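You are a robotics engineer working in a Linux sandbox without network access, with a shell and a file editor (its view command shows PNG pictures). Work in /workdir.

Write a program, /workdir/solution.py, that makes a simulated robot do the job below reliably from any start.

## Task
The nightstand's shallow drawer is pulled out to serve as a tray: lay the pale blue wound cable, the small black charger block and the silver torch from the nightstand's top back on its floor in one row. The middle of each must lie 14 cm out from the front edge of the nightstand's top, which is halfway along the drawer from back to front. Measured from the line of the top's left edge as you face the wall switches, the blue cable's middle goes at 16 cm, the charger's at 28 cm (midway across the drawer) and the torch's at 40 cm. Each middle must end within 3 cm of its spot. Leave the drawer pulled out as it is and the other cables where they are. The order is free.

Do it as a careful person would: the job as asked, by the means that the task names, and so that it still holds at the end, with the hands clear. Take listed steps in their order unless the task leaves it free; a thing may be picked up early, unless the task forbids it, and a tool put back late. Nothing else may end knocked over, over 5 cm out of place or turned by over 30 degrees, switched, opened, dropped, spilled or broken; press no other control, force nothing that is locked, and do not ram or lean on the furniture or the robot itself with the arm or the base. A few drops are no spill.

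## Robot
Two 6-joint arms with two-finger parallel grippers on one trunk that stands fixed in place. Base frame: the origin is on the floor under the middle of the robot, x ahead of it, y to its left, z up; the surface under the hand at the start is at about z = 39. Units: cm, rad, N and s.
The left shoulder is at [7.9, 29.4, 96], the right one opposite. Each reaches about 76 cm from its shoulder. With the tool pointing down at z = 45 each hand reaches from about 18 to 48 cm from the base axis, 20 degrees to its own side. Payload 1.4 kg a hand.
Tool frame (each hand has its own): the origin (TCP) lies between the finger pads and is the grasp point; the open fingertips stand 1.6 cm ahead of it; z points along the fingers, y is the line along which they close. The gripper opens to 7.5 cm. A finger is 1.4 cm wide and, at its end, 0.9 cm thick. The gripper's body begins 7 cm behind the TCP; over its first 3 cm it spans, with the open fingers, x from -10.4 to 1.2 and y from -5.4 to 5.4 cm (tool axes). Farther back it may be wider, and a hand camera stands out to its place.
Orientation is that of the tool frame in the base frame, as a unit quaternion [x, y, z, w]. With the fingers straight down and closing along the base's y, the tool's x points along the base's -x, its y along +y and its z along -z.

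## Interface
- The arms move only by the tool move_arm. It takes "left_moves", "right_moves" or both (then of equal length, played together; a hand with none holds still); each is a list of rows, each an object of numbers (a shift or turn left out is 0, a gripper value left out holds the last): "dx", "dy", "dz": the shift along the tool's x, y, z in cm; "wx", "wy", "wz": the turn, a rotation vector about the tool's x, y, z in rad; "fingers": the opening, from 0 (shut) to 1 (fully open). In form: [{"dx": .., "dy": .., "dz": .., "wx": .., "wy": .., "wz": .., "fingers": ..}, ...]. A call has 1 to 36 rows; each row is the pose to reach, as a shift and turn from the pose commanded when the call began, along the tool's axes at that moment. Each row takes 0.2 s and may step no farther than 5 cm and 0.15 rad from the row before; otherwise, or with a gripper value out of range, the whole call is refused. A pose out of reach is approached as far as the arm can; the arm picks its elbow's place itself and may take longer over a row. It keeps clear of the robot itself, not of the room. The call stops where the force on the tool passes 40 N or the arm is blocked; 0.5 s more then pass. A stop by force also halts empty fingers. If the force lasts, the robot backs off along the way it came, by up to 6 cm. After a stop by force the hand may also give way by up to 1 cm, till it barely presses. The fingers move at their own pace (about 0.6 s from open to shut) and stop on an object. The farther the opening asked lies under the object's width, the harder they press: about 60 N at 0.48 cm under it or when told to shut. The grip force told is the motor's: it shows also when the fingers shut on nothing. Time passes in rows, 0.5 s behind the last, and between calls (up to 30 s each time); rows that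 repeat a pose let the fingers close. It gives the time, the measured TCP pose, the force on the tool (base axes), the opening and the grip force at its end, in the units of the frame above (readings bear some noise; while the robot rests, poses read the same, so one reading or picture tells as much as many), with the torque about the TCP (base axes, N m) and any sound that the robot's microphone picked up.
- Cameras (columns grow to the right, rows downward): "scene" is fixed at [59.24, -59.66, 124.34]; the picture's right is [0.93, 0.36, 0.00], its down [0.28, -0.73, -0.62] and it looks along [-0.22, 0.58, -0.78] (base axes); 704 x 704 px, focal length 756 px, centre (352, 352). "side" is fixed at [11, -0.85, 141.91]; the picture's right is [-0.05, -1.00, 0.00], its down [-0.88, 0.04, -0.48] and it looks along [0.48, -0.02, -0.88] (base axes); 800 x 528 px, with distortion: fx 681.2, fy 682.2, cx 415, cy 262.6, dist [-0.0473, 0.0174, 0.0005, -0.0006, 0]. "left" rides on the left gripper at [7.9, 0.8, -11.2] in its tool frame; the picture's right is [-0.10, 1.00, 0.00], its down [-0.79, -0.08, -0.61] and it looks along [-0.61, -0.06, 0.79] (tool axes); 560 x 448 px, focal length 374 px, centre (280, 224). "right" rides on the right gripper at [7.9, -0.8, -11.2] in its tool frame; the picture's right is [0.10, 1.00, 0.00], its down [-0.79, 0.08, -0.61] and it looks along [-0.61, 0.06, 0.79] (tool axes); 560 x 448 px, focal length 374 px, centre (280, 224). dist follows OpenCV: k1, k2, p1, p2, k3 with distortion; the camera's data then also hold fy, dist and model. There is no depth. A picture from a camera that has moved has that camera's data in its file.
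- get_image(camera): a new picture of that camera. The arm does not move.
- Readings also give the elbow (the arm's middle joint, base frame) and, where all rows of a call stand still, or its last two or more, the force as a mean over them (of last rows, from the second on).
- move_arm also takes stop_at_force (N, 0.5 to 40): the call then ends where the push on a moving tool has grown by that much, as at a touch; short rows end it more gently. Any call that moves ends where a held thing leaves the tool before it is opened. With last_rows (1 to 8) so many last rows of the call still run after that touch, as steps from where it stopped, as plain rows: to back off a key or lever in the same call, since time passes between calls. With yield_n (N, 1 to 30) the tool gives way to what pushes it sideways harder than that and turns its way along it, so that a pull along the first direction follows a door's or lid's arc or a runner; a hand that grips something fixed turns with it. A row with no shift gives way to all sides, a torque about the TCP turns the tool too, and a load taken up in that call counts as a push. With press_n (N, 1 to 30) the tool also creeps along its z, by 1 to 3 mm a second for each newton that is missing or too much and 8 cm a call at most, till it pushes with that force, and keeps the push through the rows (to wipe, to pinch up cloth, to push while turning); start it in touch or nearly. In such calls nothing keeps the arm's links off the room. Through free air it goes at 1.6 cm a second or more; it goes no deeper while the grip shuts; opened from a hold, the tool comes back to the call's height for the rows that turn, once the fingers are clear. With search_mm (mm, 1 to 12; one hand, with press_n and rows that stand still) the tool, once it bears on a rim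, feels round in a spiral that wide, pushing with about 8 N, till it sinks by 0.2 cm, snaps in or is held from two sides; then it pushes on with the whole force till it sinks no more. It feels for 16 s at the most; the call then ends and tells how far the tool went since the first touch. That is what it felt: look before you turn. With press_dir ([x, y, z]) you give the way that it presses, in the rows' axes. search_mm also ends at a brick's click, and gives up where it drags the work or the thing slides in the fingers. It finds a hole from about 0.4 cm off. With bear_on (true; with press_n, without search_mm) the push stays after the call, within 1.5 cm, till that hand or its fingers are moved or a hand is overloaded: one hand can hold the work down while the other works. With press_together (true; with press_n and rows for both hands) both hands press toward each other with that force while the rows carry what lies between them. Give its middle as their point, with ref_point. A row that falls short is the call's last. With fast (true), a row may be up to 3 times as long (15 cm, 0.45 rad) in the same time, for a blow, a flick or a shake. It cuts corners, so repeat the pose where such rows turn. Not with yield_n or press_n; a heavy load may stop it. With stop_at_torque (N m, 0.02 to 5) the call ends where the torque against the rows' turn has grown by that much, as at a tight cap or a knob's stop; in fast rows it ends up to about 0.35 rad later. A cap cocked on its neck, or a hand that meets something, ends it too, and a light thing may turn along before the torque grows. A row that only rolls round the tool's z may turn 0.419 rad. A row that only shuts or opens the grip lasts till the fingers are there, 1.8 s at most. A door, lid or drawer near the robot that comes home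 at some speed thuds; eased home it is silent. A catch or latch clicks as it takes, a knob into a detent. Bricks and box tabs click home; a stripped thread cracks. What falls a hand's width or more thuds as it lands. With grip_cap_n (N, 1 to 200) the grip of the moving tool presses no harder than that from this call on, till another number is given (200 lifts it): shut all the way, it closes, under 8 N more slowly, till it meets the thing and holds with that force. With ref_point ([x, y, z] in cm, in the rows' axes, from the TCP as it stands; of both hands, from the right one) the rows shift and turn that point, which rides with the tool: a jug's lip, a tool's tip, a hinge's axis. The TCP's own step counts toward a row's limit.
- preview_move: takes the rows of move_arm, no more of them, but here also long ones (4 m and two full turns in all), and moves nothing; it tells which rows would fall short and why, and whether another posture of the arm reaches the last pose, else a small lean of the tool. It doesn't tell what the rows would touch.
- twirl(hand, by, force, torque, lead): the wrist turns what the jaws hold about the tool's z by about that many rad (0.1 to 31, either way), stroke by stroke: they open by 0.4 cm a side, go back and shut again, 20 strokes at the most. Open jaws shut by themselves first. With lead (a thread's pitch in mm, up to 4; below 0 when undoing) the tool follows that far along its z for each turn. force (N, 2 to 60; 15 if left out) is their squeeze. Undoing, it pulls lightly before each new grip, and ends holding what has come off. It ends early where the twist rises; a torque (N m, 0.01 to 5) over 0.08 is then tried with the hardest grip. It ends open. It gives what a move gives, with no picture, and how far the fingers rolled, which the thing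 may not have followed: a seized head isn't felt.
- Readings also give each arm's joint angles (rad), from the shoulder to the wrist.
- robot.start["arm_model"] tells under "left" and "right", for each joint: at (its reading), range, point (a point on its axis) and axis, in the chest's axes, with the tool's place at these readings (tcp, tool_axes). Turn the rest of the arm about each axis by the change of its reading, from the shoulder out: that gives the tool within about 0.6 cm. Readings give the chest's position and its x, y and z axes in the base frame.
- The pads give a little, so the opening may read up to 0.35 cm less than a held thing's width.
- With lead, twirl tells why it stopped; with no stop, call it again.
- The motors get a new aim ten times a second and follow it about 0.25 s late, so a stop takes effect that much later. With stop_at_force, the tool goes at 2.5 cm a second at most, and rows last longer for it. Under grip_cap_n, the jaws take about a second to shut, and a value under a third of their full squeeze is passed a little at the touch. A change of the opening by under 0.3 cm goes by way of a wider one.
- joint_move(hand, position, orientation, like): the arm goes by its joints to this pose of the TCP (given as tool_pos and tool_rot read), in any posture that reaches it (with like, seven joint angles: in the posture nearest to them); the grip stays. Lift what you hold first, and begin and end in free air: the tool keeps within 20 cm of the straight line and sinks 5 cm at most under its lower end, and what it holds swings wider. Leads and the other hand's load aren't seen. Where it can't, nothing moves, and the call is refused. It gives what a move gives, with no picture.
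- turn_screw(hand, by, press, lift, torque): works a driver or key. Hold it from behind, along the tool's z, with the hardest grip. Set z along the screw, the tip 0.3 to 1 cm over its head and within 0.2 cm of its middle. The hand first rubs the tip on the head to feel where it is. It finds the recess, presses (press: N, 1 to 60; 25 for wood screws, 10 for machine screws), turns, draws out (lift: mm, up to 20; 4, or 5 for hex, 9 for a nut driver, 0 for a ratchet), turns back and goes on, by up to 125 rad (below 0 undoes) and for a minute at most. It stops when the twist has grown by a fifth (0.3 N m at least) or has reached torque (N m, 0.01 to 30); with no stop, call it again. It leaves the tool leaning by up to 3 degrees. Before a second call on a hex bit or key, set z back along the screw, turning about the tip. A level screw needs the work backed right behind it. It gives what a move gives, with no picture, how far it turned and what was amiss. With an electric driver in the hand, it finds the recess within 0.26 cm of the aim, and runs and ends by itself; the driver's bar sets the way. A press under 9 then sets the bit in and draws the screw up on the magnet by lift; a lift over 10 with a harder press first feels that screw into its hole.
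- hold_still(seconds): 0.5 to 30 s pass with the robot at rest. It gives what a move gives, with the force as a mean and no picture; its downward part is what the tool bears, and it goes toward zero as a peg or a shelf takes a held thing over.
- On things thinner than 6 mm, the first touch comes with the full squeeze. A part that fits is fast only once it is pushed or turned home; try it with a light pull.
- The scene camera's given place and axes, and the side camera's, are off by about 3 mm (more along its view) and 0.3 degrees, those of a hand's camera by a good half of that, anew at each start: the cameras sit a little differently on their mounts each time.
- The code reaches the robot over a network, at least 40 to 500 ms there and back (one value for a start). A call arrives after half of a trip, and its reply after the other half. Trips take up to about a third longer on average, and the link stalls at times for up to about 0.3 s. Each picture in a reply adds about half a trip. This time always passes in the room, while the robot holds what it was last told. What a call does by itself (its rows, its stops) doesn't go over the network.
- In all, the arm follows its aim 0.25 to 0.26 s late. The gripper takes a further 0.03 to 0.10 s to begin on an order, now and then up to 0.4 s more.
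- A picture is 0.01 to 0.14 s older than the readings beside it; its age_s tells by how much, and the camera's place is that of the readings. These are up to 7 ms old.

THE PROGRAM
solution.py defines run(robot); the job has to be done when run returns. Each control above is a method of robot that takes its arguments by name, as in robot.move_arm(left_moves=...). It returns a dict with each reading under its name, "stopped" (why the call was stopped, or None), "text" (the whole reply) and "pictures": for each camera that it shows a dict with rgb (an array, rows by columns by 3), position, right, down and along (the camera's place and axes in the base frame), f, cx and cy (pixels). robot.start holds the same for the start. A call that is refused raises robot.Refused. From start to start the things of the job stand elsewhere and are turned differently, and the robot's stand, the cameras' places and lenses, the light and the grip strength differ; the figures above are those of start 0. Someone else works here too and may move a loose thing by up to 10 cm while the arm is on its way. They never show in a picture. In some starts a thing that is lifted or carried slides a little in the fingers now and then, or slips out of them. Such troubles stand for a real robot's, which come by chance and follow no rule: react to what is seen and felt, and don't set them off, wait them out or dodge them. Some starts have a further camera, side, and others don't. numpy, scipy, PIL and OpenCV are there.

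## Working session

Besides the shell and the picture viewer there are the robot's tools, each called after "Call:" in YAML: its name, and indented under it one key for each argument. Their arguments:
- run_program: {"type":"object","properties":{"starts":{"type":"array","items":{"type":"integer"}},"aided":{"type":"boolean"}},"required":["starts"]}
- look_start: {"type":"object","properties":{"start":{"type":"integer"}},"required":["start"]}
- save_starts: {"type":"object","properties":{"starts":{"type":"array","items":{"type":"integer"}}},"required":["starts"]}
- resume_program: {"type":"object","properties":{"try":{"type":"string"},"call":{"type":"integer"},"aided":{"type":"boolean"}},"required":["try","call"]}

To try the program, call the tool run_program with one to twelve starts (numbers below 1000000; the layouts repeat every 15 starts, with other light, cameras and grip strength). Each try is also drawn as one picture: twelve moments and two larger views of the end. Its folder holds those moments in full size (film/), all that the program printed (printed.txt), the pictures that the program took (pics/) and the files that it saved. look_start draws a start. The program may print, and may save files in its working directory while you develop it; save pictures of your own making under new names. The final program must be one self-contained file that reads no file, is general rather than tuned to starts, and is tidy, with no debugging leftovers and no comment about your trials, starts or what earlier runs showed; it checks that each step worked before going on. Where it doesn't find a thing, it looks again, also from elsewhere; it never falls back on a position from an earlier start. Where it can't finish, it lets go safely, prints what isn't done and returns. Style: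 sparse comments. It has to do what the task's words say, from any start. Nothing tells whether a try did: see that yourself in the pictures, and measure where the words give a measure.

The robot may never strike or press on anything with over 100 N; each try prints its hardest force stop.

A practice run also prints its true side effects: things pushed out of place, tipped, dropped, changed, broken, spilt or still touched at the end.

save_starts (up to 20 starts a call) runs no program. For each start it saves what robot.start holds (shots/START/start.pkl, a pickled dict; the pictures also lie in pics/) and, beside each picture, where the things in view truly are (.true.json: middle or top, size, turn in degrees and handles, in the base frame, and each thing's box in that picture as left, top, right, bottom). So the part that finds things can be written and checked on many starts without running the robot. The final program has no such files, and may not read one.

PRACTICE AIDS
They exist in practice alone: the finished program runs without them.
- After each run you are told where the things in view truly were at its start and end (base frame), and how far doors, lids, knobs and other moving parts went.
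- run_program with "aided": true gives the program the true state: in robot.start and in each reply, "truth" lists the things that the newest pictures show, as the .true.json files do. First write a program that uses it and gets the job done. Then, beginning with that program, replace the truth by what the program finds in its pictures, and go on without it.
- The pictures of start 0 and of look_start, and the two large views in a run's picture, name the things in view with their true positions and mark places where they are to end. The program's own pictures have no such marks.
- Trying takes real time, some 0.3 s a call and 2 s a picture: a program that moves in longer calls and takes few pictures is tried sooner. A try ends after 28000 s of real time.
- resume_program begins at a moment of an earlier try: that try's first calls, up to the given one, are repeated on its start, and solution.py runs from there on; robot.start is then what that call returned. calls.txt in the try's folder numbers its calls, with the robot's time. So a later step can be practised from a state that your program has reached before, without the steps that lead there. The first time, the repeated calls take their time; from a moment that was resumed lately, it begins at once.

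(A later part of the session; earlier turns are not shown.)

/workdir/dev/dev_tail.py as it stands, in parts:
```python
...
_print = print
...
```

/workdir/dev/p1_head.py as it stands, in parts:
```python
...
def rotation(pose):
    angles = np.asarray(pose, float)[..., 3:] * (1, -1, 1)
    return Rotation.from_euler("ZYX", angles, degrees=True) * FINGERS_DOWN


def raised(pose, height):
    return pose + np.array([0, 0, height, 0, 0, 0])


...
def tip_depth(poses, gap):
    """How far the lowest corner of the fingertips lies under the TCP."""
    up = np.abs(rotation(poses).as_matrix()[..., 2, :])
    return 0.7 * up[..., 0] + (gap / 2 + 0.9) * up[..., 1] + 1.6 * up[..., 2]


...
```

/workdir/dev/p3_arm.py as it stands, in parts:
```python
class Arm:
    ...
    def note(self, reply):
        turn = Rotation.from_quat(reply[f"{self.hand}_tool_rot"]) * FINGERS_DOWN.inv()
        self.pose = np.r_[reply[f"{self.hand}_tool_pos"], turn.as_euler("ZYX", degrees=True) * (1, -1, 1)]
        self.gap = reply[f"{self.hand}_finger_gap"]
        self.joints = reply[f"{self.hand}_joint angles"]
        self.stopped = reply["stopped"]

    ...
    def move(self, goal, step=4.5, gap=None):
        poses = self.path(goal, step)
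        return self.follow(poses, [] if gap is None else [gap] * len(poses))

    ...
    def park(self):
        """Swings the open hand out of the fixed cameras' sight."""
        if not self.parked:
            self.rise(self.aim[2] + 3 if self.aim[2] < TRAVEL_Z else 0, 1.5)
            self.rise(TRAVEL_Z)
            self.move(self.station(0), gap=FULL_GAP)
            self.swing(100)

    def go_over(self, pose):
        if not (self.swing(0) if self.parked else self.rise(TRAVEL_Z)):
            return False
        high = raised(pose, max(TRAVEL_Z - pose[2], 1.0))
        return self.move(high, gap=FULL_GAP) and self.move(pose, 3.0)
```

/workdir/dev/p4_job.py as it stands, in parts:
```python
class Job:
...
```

```bash
cd /workdir/dev; cat p3_arm.py p4_job.py dev_tail.py tr.sh
```

```text
class Arm:
    """One arm. Its aim is the pose last commanded, its pose the one read."""

    def __init__(self, robot, hand):
        self.robot, self.hand = robot, hand
        self.note(robot.start)
        self.aim = self.pose.copy()
        self.parked = False

    def note(self, reply):
        turn = Rotation.from_quat(reply[f"{self.hand}_tool_rot"]) * FINGERS_DOWN.inv()
        self.pose = np.r_[reply[f"{self.hand}_tool_pos"], turn.as_euler("ZYX", degrees=True) * (1, -1, 1)]
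        self.gap = reply[f"{self.hand}_finger_gap"]
        self.joints = reply[f"{self.hand}_joint angles"]
        self.stopped = reply["stopped"]

    def path(self, goal, step):
        """Poses from the aim to the goal, swinging round the arm's axis, eased at both ends."""
        ends = []
        for pose in (self.aim, goal):
            x, y = pose[:2] - ARM_AXIS[self.hand]
            ends.append(np.r_[np.hypot(x, y), np.degrees(np.arctan2(y, x)), pose[2], twist(self.hand, pose), pose[4:]])
        for count in itertools.count(2):
            t = np.linspace(0, 1, count + 1)
            t -= 0.6 * np.sin(2 * np.pi * t) / (2 * np.pi)
            poses = ends[0] + np.outer(t, ends[1] - ends[0])
            poses[:, 3] += poses[:, 1]
            poses[:, :2] = ARM_AXIS[self.hand] + turned(poses[:, :1] * (1, 0), poses[:, 1])
            turns = (rotation(poses[:-1]).inv() * rotation(poses[1:])).magnitude()
            if np.linalg.norm(np.diff(poses[:, :3], axis=0), axis=1).max() <= step and turns.max() <= 0.11:
                return poses[1:]

    def follow(self, poses, gaps):
        """Sends the poses as rows; false if the robot stopped on the way."""
        self.parked = False
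        for first in range(0, len(poses), 22):
            part = poses[first:first + 22]
            back = rotation(self.aim).inv()
            steps = np.c_[back.apply(part[:, :3] - self.aim[:3]), (back * rotation(part)).as_rotvec()]
            rows = [dict(zip(("dx", "dy", "dz", "wx", "wy", "wz"), step.tolist())) for step in steps]
            for row, gap in zip(rows, gaps[first:]):
                row["fingers"] = float(np.clip(gap / FULL_GAP, 0, 1))
            self.note(self.robot.move_arm(**{f"{self.hand}_moves": rows}))
            if self.stopped:
                print(f"The {self.hand} arm was stopped: {self.stopped}")
                self.aim = self.pose.copy()
                return False
            self.aim = part[-1].copy()
        return True

    def move(self, goal, step=4.5, gap=None):
        poses = self.path(goal, step)
        return self.follow(poses, [] if gap is None else [gap] * len(poses))

    def touch_down(self, goal):
        """Comes down on the goal in small steps till the hand lags at a touch, and eases off.

        Gives the height of the touch over the goal, or None if the arm was stopped.
        """
        while (height := self.pose[2] - goal[2]) > -1.3:
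            step = 0.8 if height > 2 else 0.45
            target = raised(self.aim, -step)
            if height > 1:
                target[:2] += np.clip(0.7 * (goal[:2] - self.pose[:2]), -0.7, 0.7)
            if not self.move(target, 0.5):
                return None
            if self.pose[2] - goal[2] > height - 0.4 * step and self.pose[2] - self.aim[2] > TOUCH_LAG:
                break
        touch = self.pose[2] - goal[2]
        self.rise(self.pose[2] - 0.5)
        return touch

    def set_gap(self, gap, lift):
        shares = np.minimum(np.arange(1, 9) / 6, 1)
        poses = np.array([raised(self.aim, lift * share) for share in shares])
        return self.follow(poses, self.gap + (gap - self.gap) * shares)

    def shut(self):
        """Keeps the fingertips on the ground as they close; true if they hold something."""
        self.set_gap(0, tip_depth(self.aim, THINNEST_GRIP) - tip_depth(self.aim, self.gap))
        return self.holding

    def let_go(self, gap):
        """Takes the fingertips off the ground as they open."""
        self.rise(self.pose[2] + 0.2)
        self.set_gap(gap, 0.8)

    @property
    def holding(self):
        return THINNEST_GRIP < self.gap < THICKEST_GRIP

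    def rise(self, z, step=3.0):
        return self.aim[2] >= z or self.move(raised(self.aim, z - self.aim[2]), step)

    def carry(self, goal, z):
        """Lifts the load till it reads that height, takes it over the goal and sets it down."""
        if not self.rise(z + 1, 1.5):
            return False
        if self.pose[2] < z - 0.3 and not self.rise(self.aim[2] + z - self.pose[2], 1.5):
            return False
        height = self.aim[2] - goal[2]
        return (self.move(raised(goal, height), 1.0 if height < CLOSE else 2.5)
                and self.move(raised(goal, min(height, CLOSE + 1)), 2.0) and self.touch_down(goal) is not None)

    def station(self, bearing):
        bearing *= 1 if self.hand == "left" else -1
        return np.r_[ARM_AXIS[self.hand] + turned([32.0, 0.0], bearing), STATION_Z, bearing, 0.0, 0.0]

    def swing(self, bearing):
        """Goes by the joints, which also makes the aim known again after a stop."""
        goal = self.station(bearing)
        self.note(self.robot.joint_move(hand=self.hand, position=goal[:3].tolist(),
                                        orientation=rotation(goal).as_quat().tolist(), like=list(self.joints)))
        self.aim = self.pose.copy() if self.stopped else goal
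        self.parked = bool(bearing) and not self.stopped
        return not self.stopped

    def park(self):
        """Swings the open hand out of the fixed cameras' sight."""
        if not self.parked:
            self.rise(self.aim[2] + 3 if self.aim[2] < TRAVEL_Z else 0, 1.5)
            self.rise(TRAVEL_Z)
            self.move(self.station(0), gap=FULL_GAP)
            self.swing(100)

    def go_over(self, pose):
        if not (self.swing(0) if self.parked else self.rise(TRAVEL_Z)):
            return False
        high = raised(pose, max(TRAVEL_Z - pose[2], 1.0))
        return self.move(high, gap=FULL_GAP) and self.move(pose, 3.0)


class Job:
    def __init__(self, robot):
        self.robot = robot
        self.arms = {hand: Arm(robot, hand) for hand in HANDS}
        self.cameras = [camera for camera in ("scene", "side") if camera in robot.start["pictures"]]
        self.stand = None
        self.views = []
        self.places = {}
        self.doubted = {}
        self.lifts = dict.fromkeys(FROM_LEFT, 0)

    def view(self, camera):
        return View(self.robot.get_image(camera=camera)["pictures"][camera], self.arms.get(camera))

    def overviews(self, arm):
        """The drawer and the top, seen from above by the hand's camera."""
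        arm.swing(0)
        y = 14.0 if arm.hand == "left" else -14.0
        views = [self.view(arm.hand) for tilt in (-10, 18) if arm.move(np.array([35.0, y, 87.0, 0, tilt, 0]))]
        arm.park()
        return views

    def survey(self, thorough):
        """Finds the nightstand and the things with the fixed cameras and, if thorough, with the hands' too."""
        for arm in self.arms.values():
            arm.park()
        fixed = [self.view(camera) for camera in self.cameras]
        moving = [view for arm in self.arms.values() for view in self.overviews(arm)] if thorough else []
        self.stand = self.stand or find_stand(fixed) or find_stand(fixed + moving)
        self.places = {}
        if self.stand:
            self.views = [view.align(self.stand) for view in fixed]
            marks = landmarks(self.views, self.stand)
            self.views += [view.align(self.stand, marks) for view in moving]
            self.places = {name: find_thing(self.views, self.stand, name, 0.5 if thorough else 0.6)
                           for name in FROM_LEFT}

    def miss(self, name):
        """How far the thing lies from its spot, if it is seen on the drawer's floor."""
        place = self.places.get(name)
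        return np.linalg.norm(place.xy - spot(self.stand, name)) if place and place.z == FLOOR_Z else np.inf

    def todo(self):
        return [name for name in FROM_LEFT if self.miss(name) > min(GOOD_ENOUGH + 0.2 * self.lifts[name], 2.3)]

    def approach(self, name, place, grasp):
        """Brings the open hand round the thing; gives the shift that its camera called for, or None."""
        arm, shift, seen = self.arms[grasp.hand], np.zeros(2), place
        point = place.from_base(grasp.pose[:2])
        # A large shift may mean that the thing was moved, so it is trusted only after a second survey.
        confirmed = name in self.doubted and np.linalg.norm(self.doubted[name] - place.xy) < 1.0
        self.doubted[name] = place.xy
        if not arm.go_over(raised(grasp.pose, HOVER)):
            return None
        for height in (CLOSE + 1, CLOSE):
            seen = sight(self.view(arm.hand), name, Frame(seen.xy, seen.yaw, place.z))
            if seen is None or abs(wrap(seen.yaw - place.yaw)) > 25:
                print(f"The {name} does not lie as the survey showed.")
                return None
            shift = seen.to_base(point) - grasp.pose[:2]
            if np.linalg.norm(shift) > (5.0 if confirmed else 3.0):
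                print(f"The {name} lies {np.linalg.norm(shift):.1f} cm from where the survey showed it.")
                return None
            pose = reachable(arm.hand, grasp.pose + np.r_[shift, 0, 0, 0, 0])
            if not (arm.move(raised(pose, arm.aim[2] - pose[2]), 1.0, grasp.gap)
                    and arm.move(raised(pose, height), 1.0)):
                return None
        touch = arm.touch_down(pose)
        if touch is None or touch > 1.8:
            print(f"The fingers met something above the {name}.")
            return None
        return pose

    def transfer(self, move):
        """Carries out the move; false if the thing was not taken up."""
        name, grasp, release = move.name, move.grasp, move.release
        arm, place = self.arms[grasp.hand], self.places[name]
        pose = self.approach(name, place, grasp)
        if pose is None:
            return False
        # The arm's own error, as seen at the grasp, turns with it round its axis.
        swing = twist(arm.hand, pose) - pose[3] - twist(arm.hand, release) + release[3]
        shift = turned(pose[:2] - grasp.pose[:2], swing)
        release = reachable(arm.hand, release + np.r_[shift, 0, 0, pose[4] - grasp.pose[4], 0])
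        near = place.z == FLOOR_Z and abs(wrap(release[3] - pose[3])) < 35 and np.linalg.norm((release - pose)[:2]) < 9
        z = arm.pose[2] if release[2] > TOP_Z else pose[2] + 5 if near else CARRY_Z
        taken = arm.shut()
        if taken:
            self.lifts[name] += 1
            del self.doubted[name]
            if not arm.carry(release, z) and arm.holding:
                print(f"The way is blocked: the {name} goes back.")
                arm.carry(pose, z)
        else:
            print(f"The fingers missed the {name}.")
        arm.let_go(grasp.gap)
        return taken

    def next_move(self, names):
        """The torch goes first, as it needs room in the drawer; then whichever is easier to take."""
        moves = [plan(Room(self.stand, clutter(self.views, self.stand, name, place)), name, place)
                 for name, place in self.places.items() if place and name in names]
        return min(filter(None, moves), key=lambda move: (move.name != "torch", move.cost), default=None)

    def work(self):
        failures = 0
        for _ in range(ROUNDS):
            thorough = failures > 1 or len(self.cameras) < 2
            self.survey(thorough)
            todo = self.todo()
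            if not todo:
                return
            move = self.next_move(["torch"] if "torch" in todo and not thorough else todo)
            if move:
                failures = 0 if self.transfer(move) else failures + 1
            else:
                failures += 2
            if failures > 7:
                break
        self.survey(True)


def run(robot):
    job = Job(robot)
    job.work()
    print(*(f"{name} {job.miss(name):.1f}" for name in FROM_LEFT))


import pickle, time
np.set_printoptions(precision=1, suppress=True, linewidth=200)
LOG, TR, ST = [], {}, dict(pics=0)
def truth_things(reply):
    out = {}
    for t in reply.get('truth', []):
        n = t['name']
        if n == 'wound cable': n = {7.4: 'cable', 9.6: 'white', 10.2: 'dark'}.get(max(t['size']), 'other')
        if n == 'nightstand drawer': n = 'floor' if 'top' in t else 'drawer'
        out[n] = t
    return out
def tplace(name):
    t = TR.get(name)
    return t and Frame(np.array(t['centre'][:2]), t['yaw'] + (90 if name == 'charger' else 0), TOP_Z if t['centre'][2] > 48 else FLOOR_Z)
def note(*a):
    with open('trace.txt', 'a') as f: print(*a, file=f)
def _view(self, camera):
    r = self.robot.get_image(camera=camera); TR.update(truth_things(r))
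    LOG.append(dict(cam=camera, pic=r['pictures'][camera], truth=dict(TR), poses={h: a.pose.copy() for h, a in self.arms.items()}, gaps={h: a.gap for h, a in self.arms.items()}))
    return View(r['pictures'][camera], self.arms.get(camera))
Job.view = _view
def wrapf(owner, name, after):
    f = getattr(owner, name) if not isinstance(owner, dict) else owner[name]
    def g(*a, **k):
        r = f(*a, **k); after(r, *a, **k); return r
    if isinstance(owner, dict): owner[name] = g
    else: setattr(owner, name, g)
def a_survey(r, self, thorough):
    out = []
    for n in FROM_LEFT:
        p, t = self.places.get(n), tplace(n)
        out.append(f"{n[:5]} " + ("None" if p is None else f"{p.xy}{p.yaw:.0f} m{self.miss(n):.1f}" + (f" e{np.linalg.norm(p.xy - t.xy):.1f}/{wrap(p.yaw - t.yaw):.0f}" if t else "")))
    note(f"#{len(LOG)} survey{'T' if thorough else ''}", *out)
wrapf(Job, 'survey', a_survey)
wrapf(globals(), 'plan', lambda r, room, name, place: note('  plan', name, r and (r.grasp.hand[0], r.grasp.pose, round(r.grasp.gap, 1), r.release[:4], round(r.cost))))
def a_sight(r, view, name, place):
    t = tplace(name); LOG[-1].update(name=name, expect=(place.xy, place.yaw, place.z), seen=r and (r.xy, r.yaw, r.z))
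    hd = LOG[-1]['poses'][LOG[-1]['cam']][3]
    note(f'  #{len(LOG)} sight', r and (turned(r.xy - place.xy, -hd), round(wrap(r.yaw - place.yaw)), round(r.z - place.z, 1)), 'vs truth', r and t and (turned(r.xy - t.xy, -hd), round(wrap(r.yaw - t.yaw))))
wrapf(globals(), 'sight', a_sight)
wrapf(Arm, 'touch_down', lambda r, self, goal: note('  touch', r and round(r, 2), (self.pose - goal)))
wrapf(Arm, 'set_gap', lambda r, self, gap, lift=0: note('  gap', self.gap, self.pose - self.aim))
_print = print
def print(*a, file=None, **k):
    _print(*a, file=file, **k)
    if file is None: note('  >>', *a)
_run = run
def run(robot):
    robot.start['pictures'] = dict.fromkeys(['scene'] if NO_SIDE else ['scene', 'side'])
    try: _run(robot)
    finally: pickle.dump(LOG, open('log.pkl', 'wb'))
#!/bin/bash
sed 's/array//g; s/np.float64//g; s/ minf//g; s/  */ /g; s/\[ /[/g; s/ vs truth/ T/; s/[(),'"'"']//g' /workdir/runs/$1/trace.txt | cut -c1-170
```

```bash
cd /workdir/dev; cat p2_see.py
```

```text
WOODWORK = [block(*TOP, 20.0, TOP_Z), block(*PANEL, 37.8, PANEL_Z), block(*LEFT_SIDE, 38.0, SIDE_Z),
            block(*RIGHT_SIDE, 38.0, SIDE_Z), block(*FLOOR, 38.0, FLOOR_Z), block(43.0, 45.0, *TOP[2:], 20.0, 124.0)]
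DRAWER_MOUTH = np.array([(x, y, z) for x, z in ((FLOOR[0], PANEL_Z), (FLOOR[1], SIDE_Z)) for y in FLOOR[2:]])
FINGER = np.vstack([block(-0.8, 0.8, -0.15, 0.95, 0.0, 1.8), block(-10.4, 1.3, -0.15, 2.3, -7.0, -5.0)])
PALM = block(-10.4, 1.6, -5.6, 5.6, -10.0, -6.6)
PRONGS = np.array([[(x, y, 1.15) for x in (1.8, 2.1, 2.4, 2.7) for y in (-0.7, -0.55, 0.55, 0.7)]])


def ramp(values, low, high):
    return np.clip((values - low) / (high - low), 0, 1)


def blurred(image, sigma):
    return cv2.GaussianBlur(image, (0, 0), sigma)


def grown(mask, radius):
    size = 2 * round(radius) + 1
    return cv2.dilate(mask.astype(np.uint8), cv2.getStructuringElement(cv2.MORPH_ELLIPSE, (size, size)))


def filled(outlines, shape):
    mask = np.zeros(shape, np.uint8)
    for outline in outlines:
        cv2.fillConvexPoly(mask, np.rint(outline * 16).astype(np.int32), 1, cv2.LINE_8, 4)
    return mask


def climb(score, start, steps):
    """The highest score near start, and the parameters that give it."""
    simplex = start + np.vstack([np.zeros(len(start)), np.diag(steps)])
    best = optimize.minimize(lambda p: -score(p), start, method="Nelder-Mead",
                             options=dict(initial_simplex=simplex, xatol=0.05, fatol=np.inf, maxfev=200))
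    return -best.fun, best.x


def highest(results):
    return max(results, key=lambda result: result[0])


def peaks(scores, count, spacing):
    found = np.argwhere(scores == ndimage.maximum_filter(scores, spacing))
    return found[np.argsort(-scores[tuple(found.T)])[:count]]


def surface(stand, height):
    """The map's cells as points at that height over the top and the drawer's floor."""
    return stand.to_base(np.dstack([MAP, np.where(ON_TOP, TOP_Z, FLOOR_Z) + height]))


class View:
    """A picture with its camera, and how much each pixel looks like wood or like one of the things."""

    def __init__(self, picture, arm=None):
        self.position = np.array(picture["position"], float)
        self.axes = np.array([picture[key] for key in ("right", "down", "along")], float)
        self.focal = np.array([picture["f"], picture.get("fy", picture["f"])])
        self.centre = np.array([picture["cx"], picture["cy"]]) - 0.5
        self.distortion = picture.get("dist", [0.0] * 5)
        red, green, blue = cv2.split(np.log(blurred(picture["rgb"].astype(np.float32), 0.7) + 6))
        plain = red - green <= max(0.25, np.percentile(red - green, 10))
        self.wood = ramp(red - green - np.median((red - green)[plain]), 0.17, 0.35)
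        tint = blue - red - np.median((blue - red)[plain])
        bluish = ramp(tint, 0.09, 0.2)
        light = green - np.median(red[self.wood >= self.wood.max()])
        self.looks = {"cable": (1 - self.wood) * bluish,
                      "torch": (1 - self.wood) * (1 - bluish) * ramp(light, -0.25, 0.15),
                      "charger": (1 - self.wood) * (1 - bluish) * ramp(light - 2 * tint, 0.3, 0.0)}
        self.free = np.ones_like(self.wood)
        self.pivot, self.play, self.slack = self.position, 0.4, 0.25
        if arm:
            finger = FINGER + (0, arm.gap / 2, 0)
            parts = [rotation(arm.pose).apply(part) + arm.pose[:3] for part in (finger, finger * (1, -1, 1), PALM)]
            self.free -= self.silhouette(parts)
            self.pivot, self.play, self.slack = arm.pose[:3], 3.0, 0.75
        self.shows = {TOP_Z: self.free, FLOOR_Z: self.free}

    def project(self, points):
        p = (points - self.position) @ self.axes.T
        depth = np.maximum(p[..., 2], 0.5)
        x, y = p[..., 0] / depth, p[..., 1] / depth
        k1, k2, p1, p2, k3 = self.distortion
        r = np.minimum(x * x + y * y, 1.2)
        gain = 1 + r * (k1 + r * (k2 + r * k3))
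        bent = [x * gain + 2 * p1 * x * y + p2 * (r + 2 * x * x), y * gain + p1 * (r + 2 * y * y) + 2 * p2 * x * y]
        return np.clip(np.stack(bent, -1) * self.focal + self.centre, -30000, 30000).astype(np.float32)

    def scale(self, point):
        return self.focal[0] / max((point - self.position) @ self.axes[2], 8.0)

    def sample(self, image, points, corner=(0, 0)):
        return cv2.remap(image, self.project(points) - np.float32(corner), None, cv2.INTER_LINEAR)

    def outlines(self, parts):
        return [cv2.convexHull(self.project(part))[:, 0] for part in parts]

    def silhouette(self, parts):
        return filled(self.outlines(parts), self.wood.shape)

    def woodwork(self, stand):
        return self.silhouette([stand.to_base(part) for part in WOODWORK])

    def edges(self, sigma):
        """Weights that add up highest over a silhouette whose rim runs along the rim of the wood."""
        around = blurred(self.wood * self.free, sigma) / (blurred(self.free, sigma) + 1e-3)
        return (self.wood - around) * self.free / sigma

    def align(self, stand, marks=None):
        """Turns the camera within its play till it sees the nightstand, and the marks on it, where they are."""
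        position, axes = self.position, self.axes

        def fit(angles, edges):
            turn = Rotation.from_rotvec(angles @ axes, degrees=True)
            self.position, self.axes = self.pivot + turn.apply(position - self.pivot), turn.apply(axes)
            score = (edges[0] * self.woodwork(stand)).sum() - 4 * (angles @ angles) / self.play**2
            if marks is not None and len(marks):
                score -= self.sample(edges[0], marks[None]).sum() * (CELL * self.scale(marks.mean(0))) ** 2
            return score

        grid = np.linspace(-2, 2, 9) * self.play
        _, best = search(fit, [self], grid, grid, 3 + 2 * self.play)
        fit(best, [self.wood])
        top = self.silhouette([stand.to_base(WOODWORK[0])])
        mouth = self.silhouette([stand.to_base(DRAWER_MOUTH)])
        lid = self.silhouette([stand.to_base(block(*TOP, TOP_Z, TOP_Z))])
        self.shows = {TOP_Z: self.free * (top | self.woodwork(stand)), FLOOR_Z: self.free * (mouth > lid)}
        return self

    def mapped(self, image, stand, height):
        """The image laid onto the map, with zero where the surface is out of sight."""
        points = surface(stand, height)
        on_top, on_floor = (self.sample(image * self.shows[z], points) for z in (TOP_Z, FLOOR_Z))
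        return on_top * within(MAP, TOP) + on_floor * within(MAP, FLOOR)

    def match(self, name, place, level):
        """Up to 1 where the thing's silhouette is filled with its colour and the rim round it is not."""
        outlines = self.outlines([place.to_base(part) for part in SHAPES[name]])
        rim = max(round(0.8 * self.scale(place.to_base([0, 0, 1]))), 2)
        corners = np.vstack(outlines)
        low = np.maximum(corners.min(0).astype(int) - rim, 0)
        high = np.minimum(corners.max(0).astype(int) + rim + 2, self.wood.shape[::-1])
        if (high <= low).any():
            return 0.0
        window = np.s_[low[1]:high[1], low[0]:high[0]]
        shown, look = self.shows[level][window], self.looks[name][window]
        body = filled([outline - low for outline in outlines], shown.shape)
        inside, around = body * shown, (cv2.blur(body * 255, (2 * rim + 1,) * 2) * (1 - body)) * shown
        whole = max(body.sum(), 0.7 * sum(map(cv2.contourArea, outlines)))
        contrast = (inside * look).sum() / (inside.sum() + 1) - (around * look).sum() / (around.sum() + 1)
        if name == "charger":
            contrast += 0.1 * self.sample(1 - self.wood[window], place.to_base(PRONGS), low).mean()
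        return max(contrast, 0.0) * min(1.3 * inside.sum() / whole, 1.0)


def search(fit, views, xs, ys, sigma):
    """The three parameters at which fit(parameters, edges of the views) is highest: first on a grid, then finely."""
    coarse, fine = ([view.edges(s) for view in views] for s in (sigma, 3))
    scores = np.array([[fit(np.array([x, y, 0.0]), coarse) for y in ys] for x in xs])
    steps = np.full(3, xs[1] - xs[0])
    results = []
    for i, j in peaks(scores, 3, 3):
        _, rough = climb(lambda p: fit(p, coarse), np.array([xs[i], ys[j], 0.0]), steps)
        results.append(climb(lambda p: fit(p, fine), rough, steps / 3))
    return highest(results)


def find_stand(views):
    def fit(p, edges):
        return sum((edge * view.woodwork(Frame(p[:2], p[2]))).sum() for view, edge in zip(views, edges))

    score, best = search(fit, views, np.arange(38, 67, 1.5), np.arange(-15, 15.5, 1.5), 8)
    return Frame(best[:2], best[2]) if score > 120 else None


def candidates(view, stand, name):
    """The likeliest places of the thing, by its footprint against the view laid onto the map."""
    look = view.mapped(view.looks[name], stand, 1.3)
    yaws, scores = np.arange(0, 180, 15), []
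    for yaw in yaws:
        parts = [turned(part[:, :2], yaw)[:, ::-1].astype(np.float32) / CELL + 42 for part in SHAPES[name]]
        body = filled([cv2.convexHull(part)[:, 0] for part in parts], (85, 85))
        rim = grown(body, 5) - grown(body, 2)
        scores.append(cv2.filter2D(look, -1, body / body.sum() - rim / rim.sum(), borderType=cv2.BORDER_CONSTANT))
    best, which = np.max(scores, 0), np.argmax(scores, 0)
    return [Frame(stand.to_base(MAP[i, j]), stand.yaw + yaws[which[i, j]], TOP_Z if ON_TOP[i, j] else FLOOR_Z)
            for i, j in peaks(best, 2, 25) if best[i, j] > 0.2]


def half_turns(name, place, step):
    """The place, and the same turned on the spot by that step again and again."""
    pivot = np.vstack(SHAPES[name])[:, :2].mean(0)
    return [Frame(place.to_base(pivot) - turned(pivot, place.yaw + turn), place.yaw + turn, place.z)
            for turn in range(0, 360, step)]


def find_thing(views, stand, name, least_match):
    """Where the thing lies, or None if no view shows it well enough."""
    def matches(p, level):
        return [view.match(name, Frame(p[:2], 10 * p[2], level), level) for view in views]

    guesses = [guess for view in views for guess in candidates(view, stand, name)]
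    results = [(*climb(lambda p: sum(matches(p, start.z)), np.r_[start.xy, start.yaw / 10], [0.6, 0.6, 1.0]), start.z)
               for guess in guesses for start in half_turns(name, guess, 90 if name == "charger" else 180)]
    if not results:
        return None
    _, p, level = highest(results)
    return Frame(p[:2], wrap(10 * p[2]), level) if max(matches(p, level)) > least_match else None


def sight(view, name, place):
    """Where a hand's camera sees the thing that is expected at the place, or None if it is not near there."""
    def shifted(p, start):
        return Frame(start.xy + p[:2], start.yaw + 10 * p[2], start.z + p[3])

    def score(p, start):
        doubt = (p[:2] @ p[:2]) / 1.5**2 + (p[2] / 2) ** 2 + (p[3] / 0.7) ** 2
        return view.match(name, shifted(p, start), start.z) - 0.012 * doubt

    grid = [np.array([x, y, 0, 0]) for x in np.arange(-3, 3.1, 1.5) for y in np.arange(-3, 3.1, 1.5)]
    results = []
    for k, start in enumerate(half_turns(name, place, 180)):
        value, p = climb(lambda p: score(p, start), max(grid, key=lambda p: score(p, start)), [0.6, 0.6, 0.8, 0.4])
        results.append((value - 0.06 * k, shifted(p, start)))
    value, seen = highest(results)
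    return seen if value > 0.4 else None


def clutter(views, stand, name=None, place=None):
    """The map's cells that no view shows to be bare wood, leaving out the thing named."""
    taken = np.zeros(ON_TOP.shape, bool)
    for height in (0.3, 1.4):
        layer = within(MAP, TOP, 0.8) | within(MAP, FLOOR, 0.8)
        ground = layer.copy()
        for view in views:
            bare = view.wood
            if name:
                own = view.silhouette([place.to_base(part) for part in SHAPES[name]])
                bare = np.maximum(bare, grown(own, (0.8 + view.slack) * view.scale(place.to_base([0, 0, 1]))))
            layer &= grown(ground & (view.mapped(bare, stand, height) < 0.5), view.slack / CELL) > 0
        taken |= layer
    return taken


def landmarks(views, stand):
    """Points on the small loose things that the views show."""
    taken = clutter(views, stand)
    wide = grown(grown(~taken, 3.0 / CELL) == 0, 4.0 / CELL) > 0
    inner = within(MAP, TOP, 3.0) | within(MAP, FLOOR, 3.0)
    return surface(stand, 0.9)[taken & inner & ~wide]
```

```bash
cd /workdir/dev; cat exp_tail.py; ls; ls ../runs; cat ../runs/011_start0/calls.txt | head -60
```

```text
def run(robot):
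    robot.start['pictures'] = dict.fromkeys(['scene', 'side'])
    job = Job(robot); job.survey(False)
    m = job.next_move(['charger']); job.transfer(*m); job.survey(False)
    stand = job.stand; room = Room(stand, clutter(job.views, stand, 'cable', job.places['cable'])); arm = job.arms['left']
    home = job.places['cable'].xy
    for turn, lean, a, sink in COMBOS:
        if not arm.parked: arm.rise(66); job.view('side'); job.view('left')
        place = tplace('cable'); point = (a, 0.4)
        best = None
        for flip, sg in itertools.product((0, 180), (1, -1)):
            P = np.array([[*place.to_base(point), 0, wrap(place.yaw + turn + flip), t, sg * lean] for t in range(-10, 45, 2)], float)
            gap = 7.5 if abs(turn) > 10 else 6.6
            P[:, 2] = place.z + .25 + tip_depth(P, gap)
            c = abs(P[:, 4] - 26) + 1e3 * (np.minimum(reach_margin('left', P), reach_margin('left', raised(P, 6))) < .6) + 1e3 * (room.crowding(P, gap) > .9)
            if best is None or c.min() < best[0]: best = c.min(), P[c.argmin()]
        if best[0] > 500: note('EXP', turn, lean, 'infeasible'); continue
        g = Grasp('left', best[1], gap, place, 0); job.doubted['cable'] = place.xy
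        pose = job.approach('cable', place, g)
        if pose is None: note('EXP', turn, lean, 'no approach'); continue
        tz = arm.pose[2] - pose[2]
        arm.set_gap(0, -sink * (tip_depth(pose, gap) - tip_depth(pose, 3))); g1 = arm.gap
        ok = arm.rise(arm.aim[2] + 5, 1.5); job.view('left'); t = TR['cable']; p2 = tplace('cable')
        note('EXP', turn, lean, a, sink, 'pose', pose[3:], 'tz %.1f gap %.1f %.1f' % (tz, g1, arm.gap), 'rot', round(wrap(p2.yaw - place.yaw)), 'z', t['centre'][2], 'tilt', t['tilt'])
        if arm.gap > 0.5:
            back = pose.copy(); back[:2] += np.clip(home - place.xy, -2, 2); arm.carry(reachable('left', back), arm.pose[2])
        arm.set_gap(gap, 0.8)
    arm.park()
COMBOS = [(t, l, a, k) for t, l, a, k in ((0, 12, -.2, 1), (18, 8, -.6, 1), (-18, 8, .4, 1), (0, 16, -.2, 1), (27, 4, -.8, 1), (-27, 4, .8, 1), (9, 12, -.4, 1), (-9, 12, 0, 0),
          (18, 12, -.6, 1), (-18, 12, .4, 1), (27, 0, -.3, 1), (-27, 0, .2, 1), (0, 12, -.2, 0), (36, 0, -.9, 1), (-36, 0, 1.0, 1), (0, 20, -.2, 1))]
aided_tail.py
build.py
col.py
collect_tail.py
data.py
dev_tail.py
exp_tail.py
hand.py
herr.py
hovdata.py
lib.py
mk.sh
mont.py
p1_head.py
p2_see.py
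p3_arm.py
p4_job.py
show.py
shp.py
stereo.py
t_al.py
t_dim.py
t_find.py
t_hov.py
t_ov.py
t_stand.py
t_stat.py
t_z.py
tfar.py
tplan.py
tr.sh
wf.py
002_start0
003_start0
003_start14
003_start3
004_start14
004_start3
004_start6
007_start1001
007_start1004
007_start1005
007_start1006
007_start1008
007_start1010
007_start1012
007_start1013
007_start1015
007_start1017
007_start1018
007_start731004
008_start14
008_start3
008_start6
009_start14
010_start7
010_start9
011_start0
011_start1
011_start2
011_start29
011_start4
011_start5
1 1.9 s move_arm
2 3.9 s joint_move
3 5.3 s move_arm
4 7.3 s joint_move
5 7.5 s get_image
6 7.9 s get_image
7 16.8 s joint_move
8 19.9 s move_arm
9 21.1 s move_arm
10 21.2 s get_image
11 22.5 s move_arm
12 23.6 s move_arm
13 26.7 s move_arm
14 28.7 s joint_move
15 29.0 s get_image
16 29.3 s get_image
17 36.8 s joint_move
18 39.5 s move_arm
19 40.5 s move_arm
20 40.7 s get_image
21 42.0 s move_arm
22 43.4 s move_arm
23 43.6 s get_image
24 44.9 s move_arm
25 46.0 s move_arm
26 47.1 s move_arm
27 48.1 s move_arm
28 49.2 s move_arm
29 50.3 s move_arm
30 51.4 s move_arm
31 52.5 s move_arm
32 53.6 s move_arm
33 54.6 s move_arm
34 55.7 s move_arm
35 58.4 s move_arm
36 60.9 s move_arm
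37 62.0 s move_arm
38 65.8 s move_arm
39 69.3 s move_arm
40 70.4 s move_arm
41 71.4 s move_arm
42 72.5 s move_arm
43 73.6 s move_arm
44 74.6 s move_arm
45 75.7 s move_arm
46 76.8 s move_arm
47 77.8 s move_arm
48 78.9 s move_arm
49 80.0 s move_arm
50 81.1 s move_arm
51 82.1 s move_arm
52 84.4 s move_arm
53 85.5 s move_arm
54 88.2 s move_arm
55 90.8 s move_arm
56 92.8 s joint_move
57 93.0 s get_image
58 93.3 s get_image
59 100.7 s joint_move
60 105.5 s move_arm
```

```bash
cd /workdir/dev; ./tr.sh 011_start29; ./tr.sh 011_start0
```

```text
#2 survey torch [67.6 -22.9]0 e0.3/0 cable [60.6 15.6]-87 e0.2/-4 charg [61.8 7.1]-4 e0.1/-4
 plan torch r [65.1 -22.9 53.9 0.  40.  0. ] 6.6 [44.8 -9.6 40.9 40. ] 12
 #3 sight [1.2 0.2] 3 0.3 T [1.1 -0.1] 3
 #4 sight [-0. 0.] 0 0.4 T [1. -0.] 3
 touch 0.12 [0.3 0. 0.3 -0.2 1.5 0.1]
 gap 2.89 [0.6 -0.1 0.6 -0.1 1.1 -0.1]
 touch 0.11 [1.8 0.9 0.2 0.2 1.5 -0.8]
 gap 6.56 [-0.5 -0.4 -0.6 -0.3 -0.6 0.2]
#6 survey torch [48. -8.4]38 m6.4 e0.1/2 cable [60.5 15.6]-87 e0.2/-4 charg [61.7 7.1]-4 e0.1/-4
 plan torch r [46.  -9.9 41.  37.6 20.  0. ] 6.6 [42.7 -11.5 41.  37.6] 15
 #7 sight [1.1 0.4] 3 -0.1 T [1.2 0.3] 5
 #8 sight [0.2 0.2] 0 -0.3 T [1.4 0.5] 4
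 touch 3.42 [0.9 -0.1 3.3 -0.7 0.7 -3.4]
 >> The fingers met something above the torch.
#10 survey torch [48. -8.3]37 m6.4 e0.1/1 cable [60.5 15.6]-87 e0.2/-4 charg [61.7 7.1]-4 e0.1/-4
 plan torch r [46.  -9.8 41.  37.  20.  0. ] 5.8 [42.7 -11.5 41.  37. ] 15
 #11 sight [1.3 0.3] 4 -0.3 T [1.4 0.3] 5
 #12 sight [0.3 0.2] -1 -0.4 T [1.7 0.5] 4
 touch 3.48 [0. 0.1 3.1 -0.3 0.4 -1.2]
 >> The fingers met something above the torch.
#18 surveyT torch [47.9 -8.4]37 m6.3 e0.0/1 cable [60.6 15.4]-87 e0.5/-4 charg [61.8 6.8]-1 e0.2/-1
 plan torch r [45.9 -9.9 41.  37.1 20.  0. ] 6.6 [42.7 -11.5 41.  37.1] 15
 plan cable l [61.  16.4 54.2 -51.1 32.  4. ] 7.5 [41.8 11.5 41.2 48.9] 13
 plan charger l [61.  6.9 53.9 -0.7 44.  0. ] 5.2 [42.3 0.6 40.9 -50.7] 7
 #19 sight [1.2 0.4] 4 -0.2 T [1.2 0.3] 5
 #20 sight [0.1 0.1] 0 -0.3 T [1.3 0.5] 5
 touch 3.49 [0.8 -0. 3.4 -0.7 1. -2.8]
 >> The fingers met something above the torch.
#26 surveyT torch [47.9 -8.4]37 m6.3 e0.0/1 cable [60.6 15.4]-86 e0.4/-3 charg [61.7 6.9]-1 e0.1/-1
 plan torch r [45.9 -9.9 41.  36.6 20.  0. ] 6.6 [42.7 -11.5 41.  36.6] 14
 plan cable l [60.9 16.5 54.2 -49.6 32.  4. ] 7.5 [41.9 11.5 41.2 50.4] 13
 plan charger l [60.9 6.9 53.9 -11.1 40.  0. ] 6.5 [42.3 0.6 40.9 -51.1] 7
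 #27 sight [1.2 0.3] 4 -0.2 T [1.1 0.3] 5
 #28 sight [0.2 0.2] 0 -0.3 T [1.4 0.5] 5
 touch 3.37 [0.9 -0.1 3.3 -0.6 1.2 -2.9]
 >> The fingers met something above the torch.
#34 surveyT torch [48. -8.4]38 m6.4 e0.1/2 cable [60.6 15.4]-85 e0.4/-2 charg [61.8 6.9]-1 e0.1/-1
 plan torch r [46.  -9.9 41.  37.5 24.  0. ] 6.6 [41.6 -9.8 41.  -62.5] 15
 plan cable l [60.9 16.5 54.  -48.9 32.  0. ] 7.5 [41.9 11.5 41.  51.1] 12
 plan charger l [61.  6.9 53.9 -0.9 44.  0. ] 6.0 [42.3 0.6 40.9 -50.9] 7
 #35 sight [1.1 0.3] 3 -0.1 T [1.1 0.3] 5
 #36 sight [0.3 0.2] -1 -0.2 T [1.4 0.5] 4
 touch -0.07 [0.5 0.2 0. -0.1 1.3 -0.6]
 gap 2.94 [0.9 0.2 0.5 0. 1.3 -0.6]
 touch 0.06 [0.2 -0.2 0.1 -0.2 0. 0.4]
 gap 6.63 [-0.7 -0.5 0. 0.2 0.1 -0.7]
#38 survey torch [42.6 -11. ]-67 m1.0 e0.3/0 cable [60.5 15.6]-86 e0.2/-3 charg [61.8 7.1]-3 e0.2/-3
 plan cable l [60.9 16.7 54.2 -50.3 32.  4. ] 7.5 [41.9 11.5 41.2 49.7] 13
 plan charger l [61.  7.2 53.9 -3.1 40.  0. ] 5.2 [42.4 0.7 40.9 -63.1] 8
 #39 sight [0.6 -1.8] 10 1.0 T [0.7 -1.7] 7
 #40 sight [-0.1 0.1] 0 0.9 T [0.5 -1.6] 7
 touch 0.88 [0.2 -0.1 1. 0.2 1.3 -0.2]
 gap 3.53 [0.6 -0.2 0.6 0.3 1.3 -0.4]
 touch 1.43 [0.3 -0.4 1.5 -0.8 1.9 1.3]
 gap 5.18 [-0.7 0.5 -0.7 0.6 -1. -0.8]
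#42 survey torch [42.5 -11. ]-67 m1.0 e0.3/0 cable [60.5 15.6]-87 e0.2/-4 charg [42.1 0.2]-66 m0.7 e0.2/-1
 plan cable l [60.9 16.7 54.2 -51.  32.  4. ] 7.5 [41.8 11.5 41.2 49. ] 13
 #43 sight [1.4 -0.1] 3 0.0 T [1.5 -0.1] -1
 #44 sight [-0.3 -0.1] 0 0.2 T [1.2 -0.2] -1
 touch 1.03 [-0.4 0.1 0.6 0.2 0.3 -0.2]
 gap 2.55 [0.3 -0. 0.3 -0.2 0.5 0.5]
 >> The left arm was stopped: stopped in row 20 left hand: the held thing left the tool; the commanded pose is now the measured one
 gap 7.51 [-0.5 0.3 -0.7 -0.7 -0.5 1.1]
#46 survey torch [42.6 -11. ]-67 m1.0 e0.3/0 cable [50.5 -7.3]88 m20.8 e0.2/-0 charg [42.1 0.3]-65 m0.7 e0.2/-0
 plan cable r [50.1 -7.1 41.5 78.5 32.  -8. ] 7.0 [36.4 8.1 41.5 98.5] 39
 #47 sight [1.1 -0.4] 1 -0.0 T [0.9 -0.3] 1
 #48 sight [-0.2 0. ] -1 0.0 T [0.7 -0.3] 0
 touch -0.01 [-1.2 -0.7 -0.3 0. -0.3 1.4]
 gap 1.63 [0.8 0.5 1.8 1.5 1.4 -2. ]
 >> The fingers missed the cable.
 >> The right arm was stopped: stopped in row 2 right hand: the held thing left the tool; the commanded pose is now the measured one
 gap 6.92 [-0.5 -0.2 -0.6 -0.4 -0.5 0.7]
#50 survey torch [42.6 -11. ]-66 m1.0 e0.3/1 cable [54.1 -5.8]112 m21.0 e0.2/1 charg [42.2 0.2]-65 m0.6 e0.2/0
 plan cable None
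#56 surveyT torch [42.4 -10.9]-65 m1.1 e0.2/2 cable [54.1 -5.7]108 m21.0 e0.1/-3 charg [42.1 0.3]-66 m0.7 e0.2/-1
 plan cable None
#62 surveyT torch [42.3 -10.9]-66 m1.2 e0.2/1 cable [54. -5.8]109 m21.0 e0.2/-2 charg [42.1 0.2]-65 m0.7 e0.2/0
 plan cable None
#68 surveyT torch [42.5 -10.8]-66 m1.2 e0.1/1 cable [54.1 -5.8]108 m21.1 e0.1/-3 charg [42.2 0.1]-66 m0.6 e0.2/-1
 plan cable None
#74 surveyT torch [42.3 -10.7]-66 m1.3 e0.2/1 cable [54.1 -5.8]108 m21.1 e0.1/-3 charg [42.2 0.2]-66 m0.7 e0.1/-1
 >> torch 1.3 cable 21.1 charger 0.7
#2 survey torch [63.5 -24.6]1 e0.5/1 cable [53.2 9.6]-88 e0.3/-2 charg [51.6 2.2]1 e0.2/1
 plan torch r [61.  -24.7 54.  1.2 28.  0. ] 6.6 [33.1 -14.6 41.  41.2] 9
 #3 sight [3.2 1.3] -178 0.3 T [10.7 0.4] -177
 >> The torch does not lie as the survey showed.
#5 survey torch [55.7 -23.6]1 e0.3/0 cable [53.3 9.5]-87 e0.3/-1 charg [51.6 2.2]-0 e0.2/-0
 plan torch r [53.2 -23.7 53.9 1.3 8.  0. ] 6.6 [30.8 -18.3 40.9 31.3] 5
 #6 sight [0.3 -0.1] 1 -0.5 T [0.  0.1] 2
 #7 sight [0.1 -0. ] 0 -0.4 T [0.1 0. ] 1
 touch -0.35 [0.1 -0. -0.3 -0.1 0.1 0.1]
 gap 2.94 [0.4 -0.2 0.6 0. 0.4 -0.7]
 touch -0.48 [0.1 0. -0.4 0.1 -1.6 0.2]
 gap 6.59 [-0.7 -0.3 -0.4 -0. -0.8 0.2]
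#9 survey torch [33.1 -17.1]32 m0.2 e0.2/-0 cable [53.3 9.4]-87 e0.3/-1 charg [51.6 2.1]1 e0.1/1
 plan cable l [53.7 9.8 54.  -78.2 24.  0. ] 7.5 [32.6 7.1 41.  41.8] 5
 plan charger r [50.8 2.1 54.  20.9 32.  0. ] 7.5 [32.5 -5.6 41.  50.9] 9
 #10 sight [0.2 0.5] 0 0.2 T [0.5 0.2] -2
 #11 sight [0.1 -0.1] 1 0.1 T [0.5 0.2] -1
 touch 0.0 [0.2 -0.1 0.1 0.2 0.2 0.7]
 gap 2.64 [0.5 0.1 0.5 0. 0. 0.5]
 touch 0.07 [0.3 -0.2 0.1 0.2 0.1 -0.2]
 gap 7.48 [-0.3 0.4 -0.4 -0.3 0.1 0.7]
#13 survey torch [33.6 -17.1]34 m0.6 e0.2/2 cable [34.3 8. ]48 m1.5 e0.0/-2 charg [51.5 2.1]2 e0.2/2
 plan cable l [33.9 8.2 40.9 -131.7 0.  0. ] 7.4 [32.7 6.9 40.9 -81.7] 2
 plan charger l [50.7 2.  54.  2.2 24.  0. ] 6.8 [32.5 -4.4 41.  -47.8] 2
 #14 sight [1.  0.6] -3 -0.1 T [1.  0.6] -4
 #15 sight [0.1 -0. ] 1 0.0 T [1.1 0.5] -3
 touch 0.2 [0.1 0. 0.2 0.3 -0.9 -0.1]
 >> The left arm was stopped: stopped in row 4 left hand: the force on the tool passed its limit at 40 N the readings are from after the stop; the commanded pose is now t
 gap 3.45 [0. 0. 0. 0. 0. 0.]
 touch 1.39 [0.1 -0.1 1.4 -0.1 -0.5 -0.1]
 gap 7.39 [-0.8 0.9 -0.8 0.1 -0.7 -0.6]
#17 survey torch [33.5 -17.1]33 m0.6 e0.2/1 cable [35.9 8.8]63 m3.3 e0.2/-3 charg [51.6 2. ]1 e0.1/1
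 plan cable l [35.5 8.9 40.9 -116.6 0.  0. ] 7.4 [32.7 6.9 40.9 -86.6] 1
 plan charger l [50.8 2.  54.  0.5 24.  0. ] 6.8 [32.5 -4.4 41.  -49.5] 2
 #18 sight [1.  0.3] -1 -0.3 T [1.2 0.4] -4
 #19 sight [0.1 -0. ] 1 -0.1 T [1.3 0.4] -3
 touch 0.2 [0.1 -0. 0.2 0.3 -0.6 0.5]
 gap 2.35 [1.3 -1.1 0.9 0.1 -0.1 2. ]
 touch 0.63 [0.1 -0.2 0.7 -0. -0.1 0.1]
 gap 7.4 [-0.4 0.5 -0.5 -0. -0.5 -0.5]
#21 survey torch [33.5 -17.2]33 m0.6 e0.1/1 cable [32.8 7.5]107 m0.6 e0.2/-0 charg [51.6 2. ]1 e0.1/1
 plan charger l [50.8 2.  54.  1.  24.  0. ] 6.8 [32.5 -4.4 41.  -49. ] 2
 #22 sight [0.5 -0.7] -2 0.0 T [0.4 -0.7] -1
 #23 sight [-0.1 -0.1] 0 0.0 T [0.4 -0.8] -1
 touch 0.11 [0.2 -0.1 0.2 -0.1 0.2 -0.1]
 gap 3.47 [0.4 -0. 0.6 -0.2 0.4 0.3]
 touch 0.2 [0.4 -0.6 0.3 0.4 1.3 0.1]
 gap 6.77 [-0.3 0.6 -0.4 0.2 -0.6 -0.2]
#25 survey torch [33.5 -17.1]33 m0.5 e0.1/1 cable [32.8 7.5]106 m0.6 e0.2/-1 charg [32.6 -3.5]-49 m1.6 e0.2/-1
 plan charger l [32.1 -2.9 41.  -48.5 16.  0. ] 6.8 [32.5 -4.4 41.  -48.5] 1
 #26 sight [1.9 -0.8] -2 -0.6 T [1.7 -0.8] -3
 #27 sight [-0.  -0.3] 1 -0.6 T [1.6 -1.1] -1
 touch 0.53 [-0.7 0.9 0.3 -0.2 -0.9 -0.1]
 gap 3.46 [-0.4 0.6 0.3 -0.1 -0.7 0.1]
 touch 1.64 [-1.1 1.4 1.5 -0.3 -2. 0.1]
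 gap 6.8 [-0.4 0.5 0.7 -0.1 -0.9 0. ]
#29 survey torch [33.5 -17.1]34 m0.5 e0.1/2 cable [32.6 7.6]104 m0.7 e0.2/-3 charg [34. -5.7]-51 m1.2 e0.1/-3
 >> torch 0.5 cable 0.7 charger 1.2
```

```bash
cd /workdir/dev; cat > exp2_tail.py <<'EOF'

def run(robot):
    job = Job(robot)
    for hand, pose in (("left", [33, 7, 39, -45, 0, 0]), ("left", [33, -2, 39, -45, 16, 0]), ("right", [52, -14, 52, 10, 24, 0])):
        arm = job.arms[hand]
        pose = np.array(pose, float); pose[2] += 0.25 + tip_depth(pose, 6.5)
        arm.go_over(raised(pose, 6))
        for press, n in ((1, 8), (3, 8), (1, 16)):
            arm.move(raised(pose, 3.6), 1.0, 6.5); arm.move(raised(pose, 2.6), 1.0)
            p0 = arm.pose.copy(); a0 = arm.aim.copy()
            down = rotation(arm.aim).inv().apply([0, 0, -1]).tolist()
            r = robot.move_arm(**{f"{hand}_moves": [{}] * n}, press_n=press, press_dir=down)
            arm.note(r)
            _print(hand, press, n, 'before', p0 - pose, 'after', arm.pose - pose, r[f'{hand}_ft_force'], 't', r['time'])
            if press == 1 and n == 8 and hand == 'left' and pose[4] == 0: _print(r['text'], list(r.keys()))
            else: _print(r['text'].split('\n')[0][:300])
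            r = robot.move_arm(**{f"{hand}_moves": [dict(zip(('dx', 'dy', 'dz'), (-0.5 * np.array(down)).tolist()))] * 2}); arm.note(r)
            _print('   up .5', arm.pose - pose, r[f'{hand}_ft_force'])
            r = robot.move_arm(**{f"{hand}_moves": [dict(zip(('dx', 'dy', 'dz'), (-k * np.array(down)).tolist())) for k in (1, 2, 3, 3)]}); arm.note(r)
            _print('   up 3.5', arm.pose - pose, r[f'{hand}_ft_force'])
            arm.aim = arm.pose.copy()
        arm.park()
EOF
cat p1_head.py p2_see.py p3_arm.py p4_job.py dev_tail.py exp2_tail.py > ../solution.py; python -m py_compile ../solution.py
```

```text
(no output)
```

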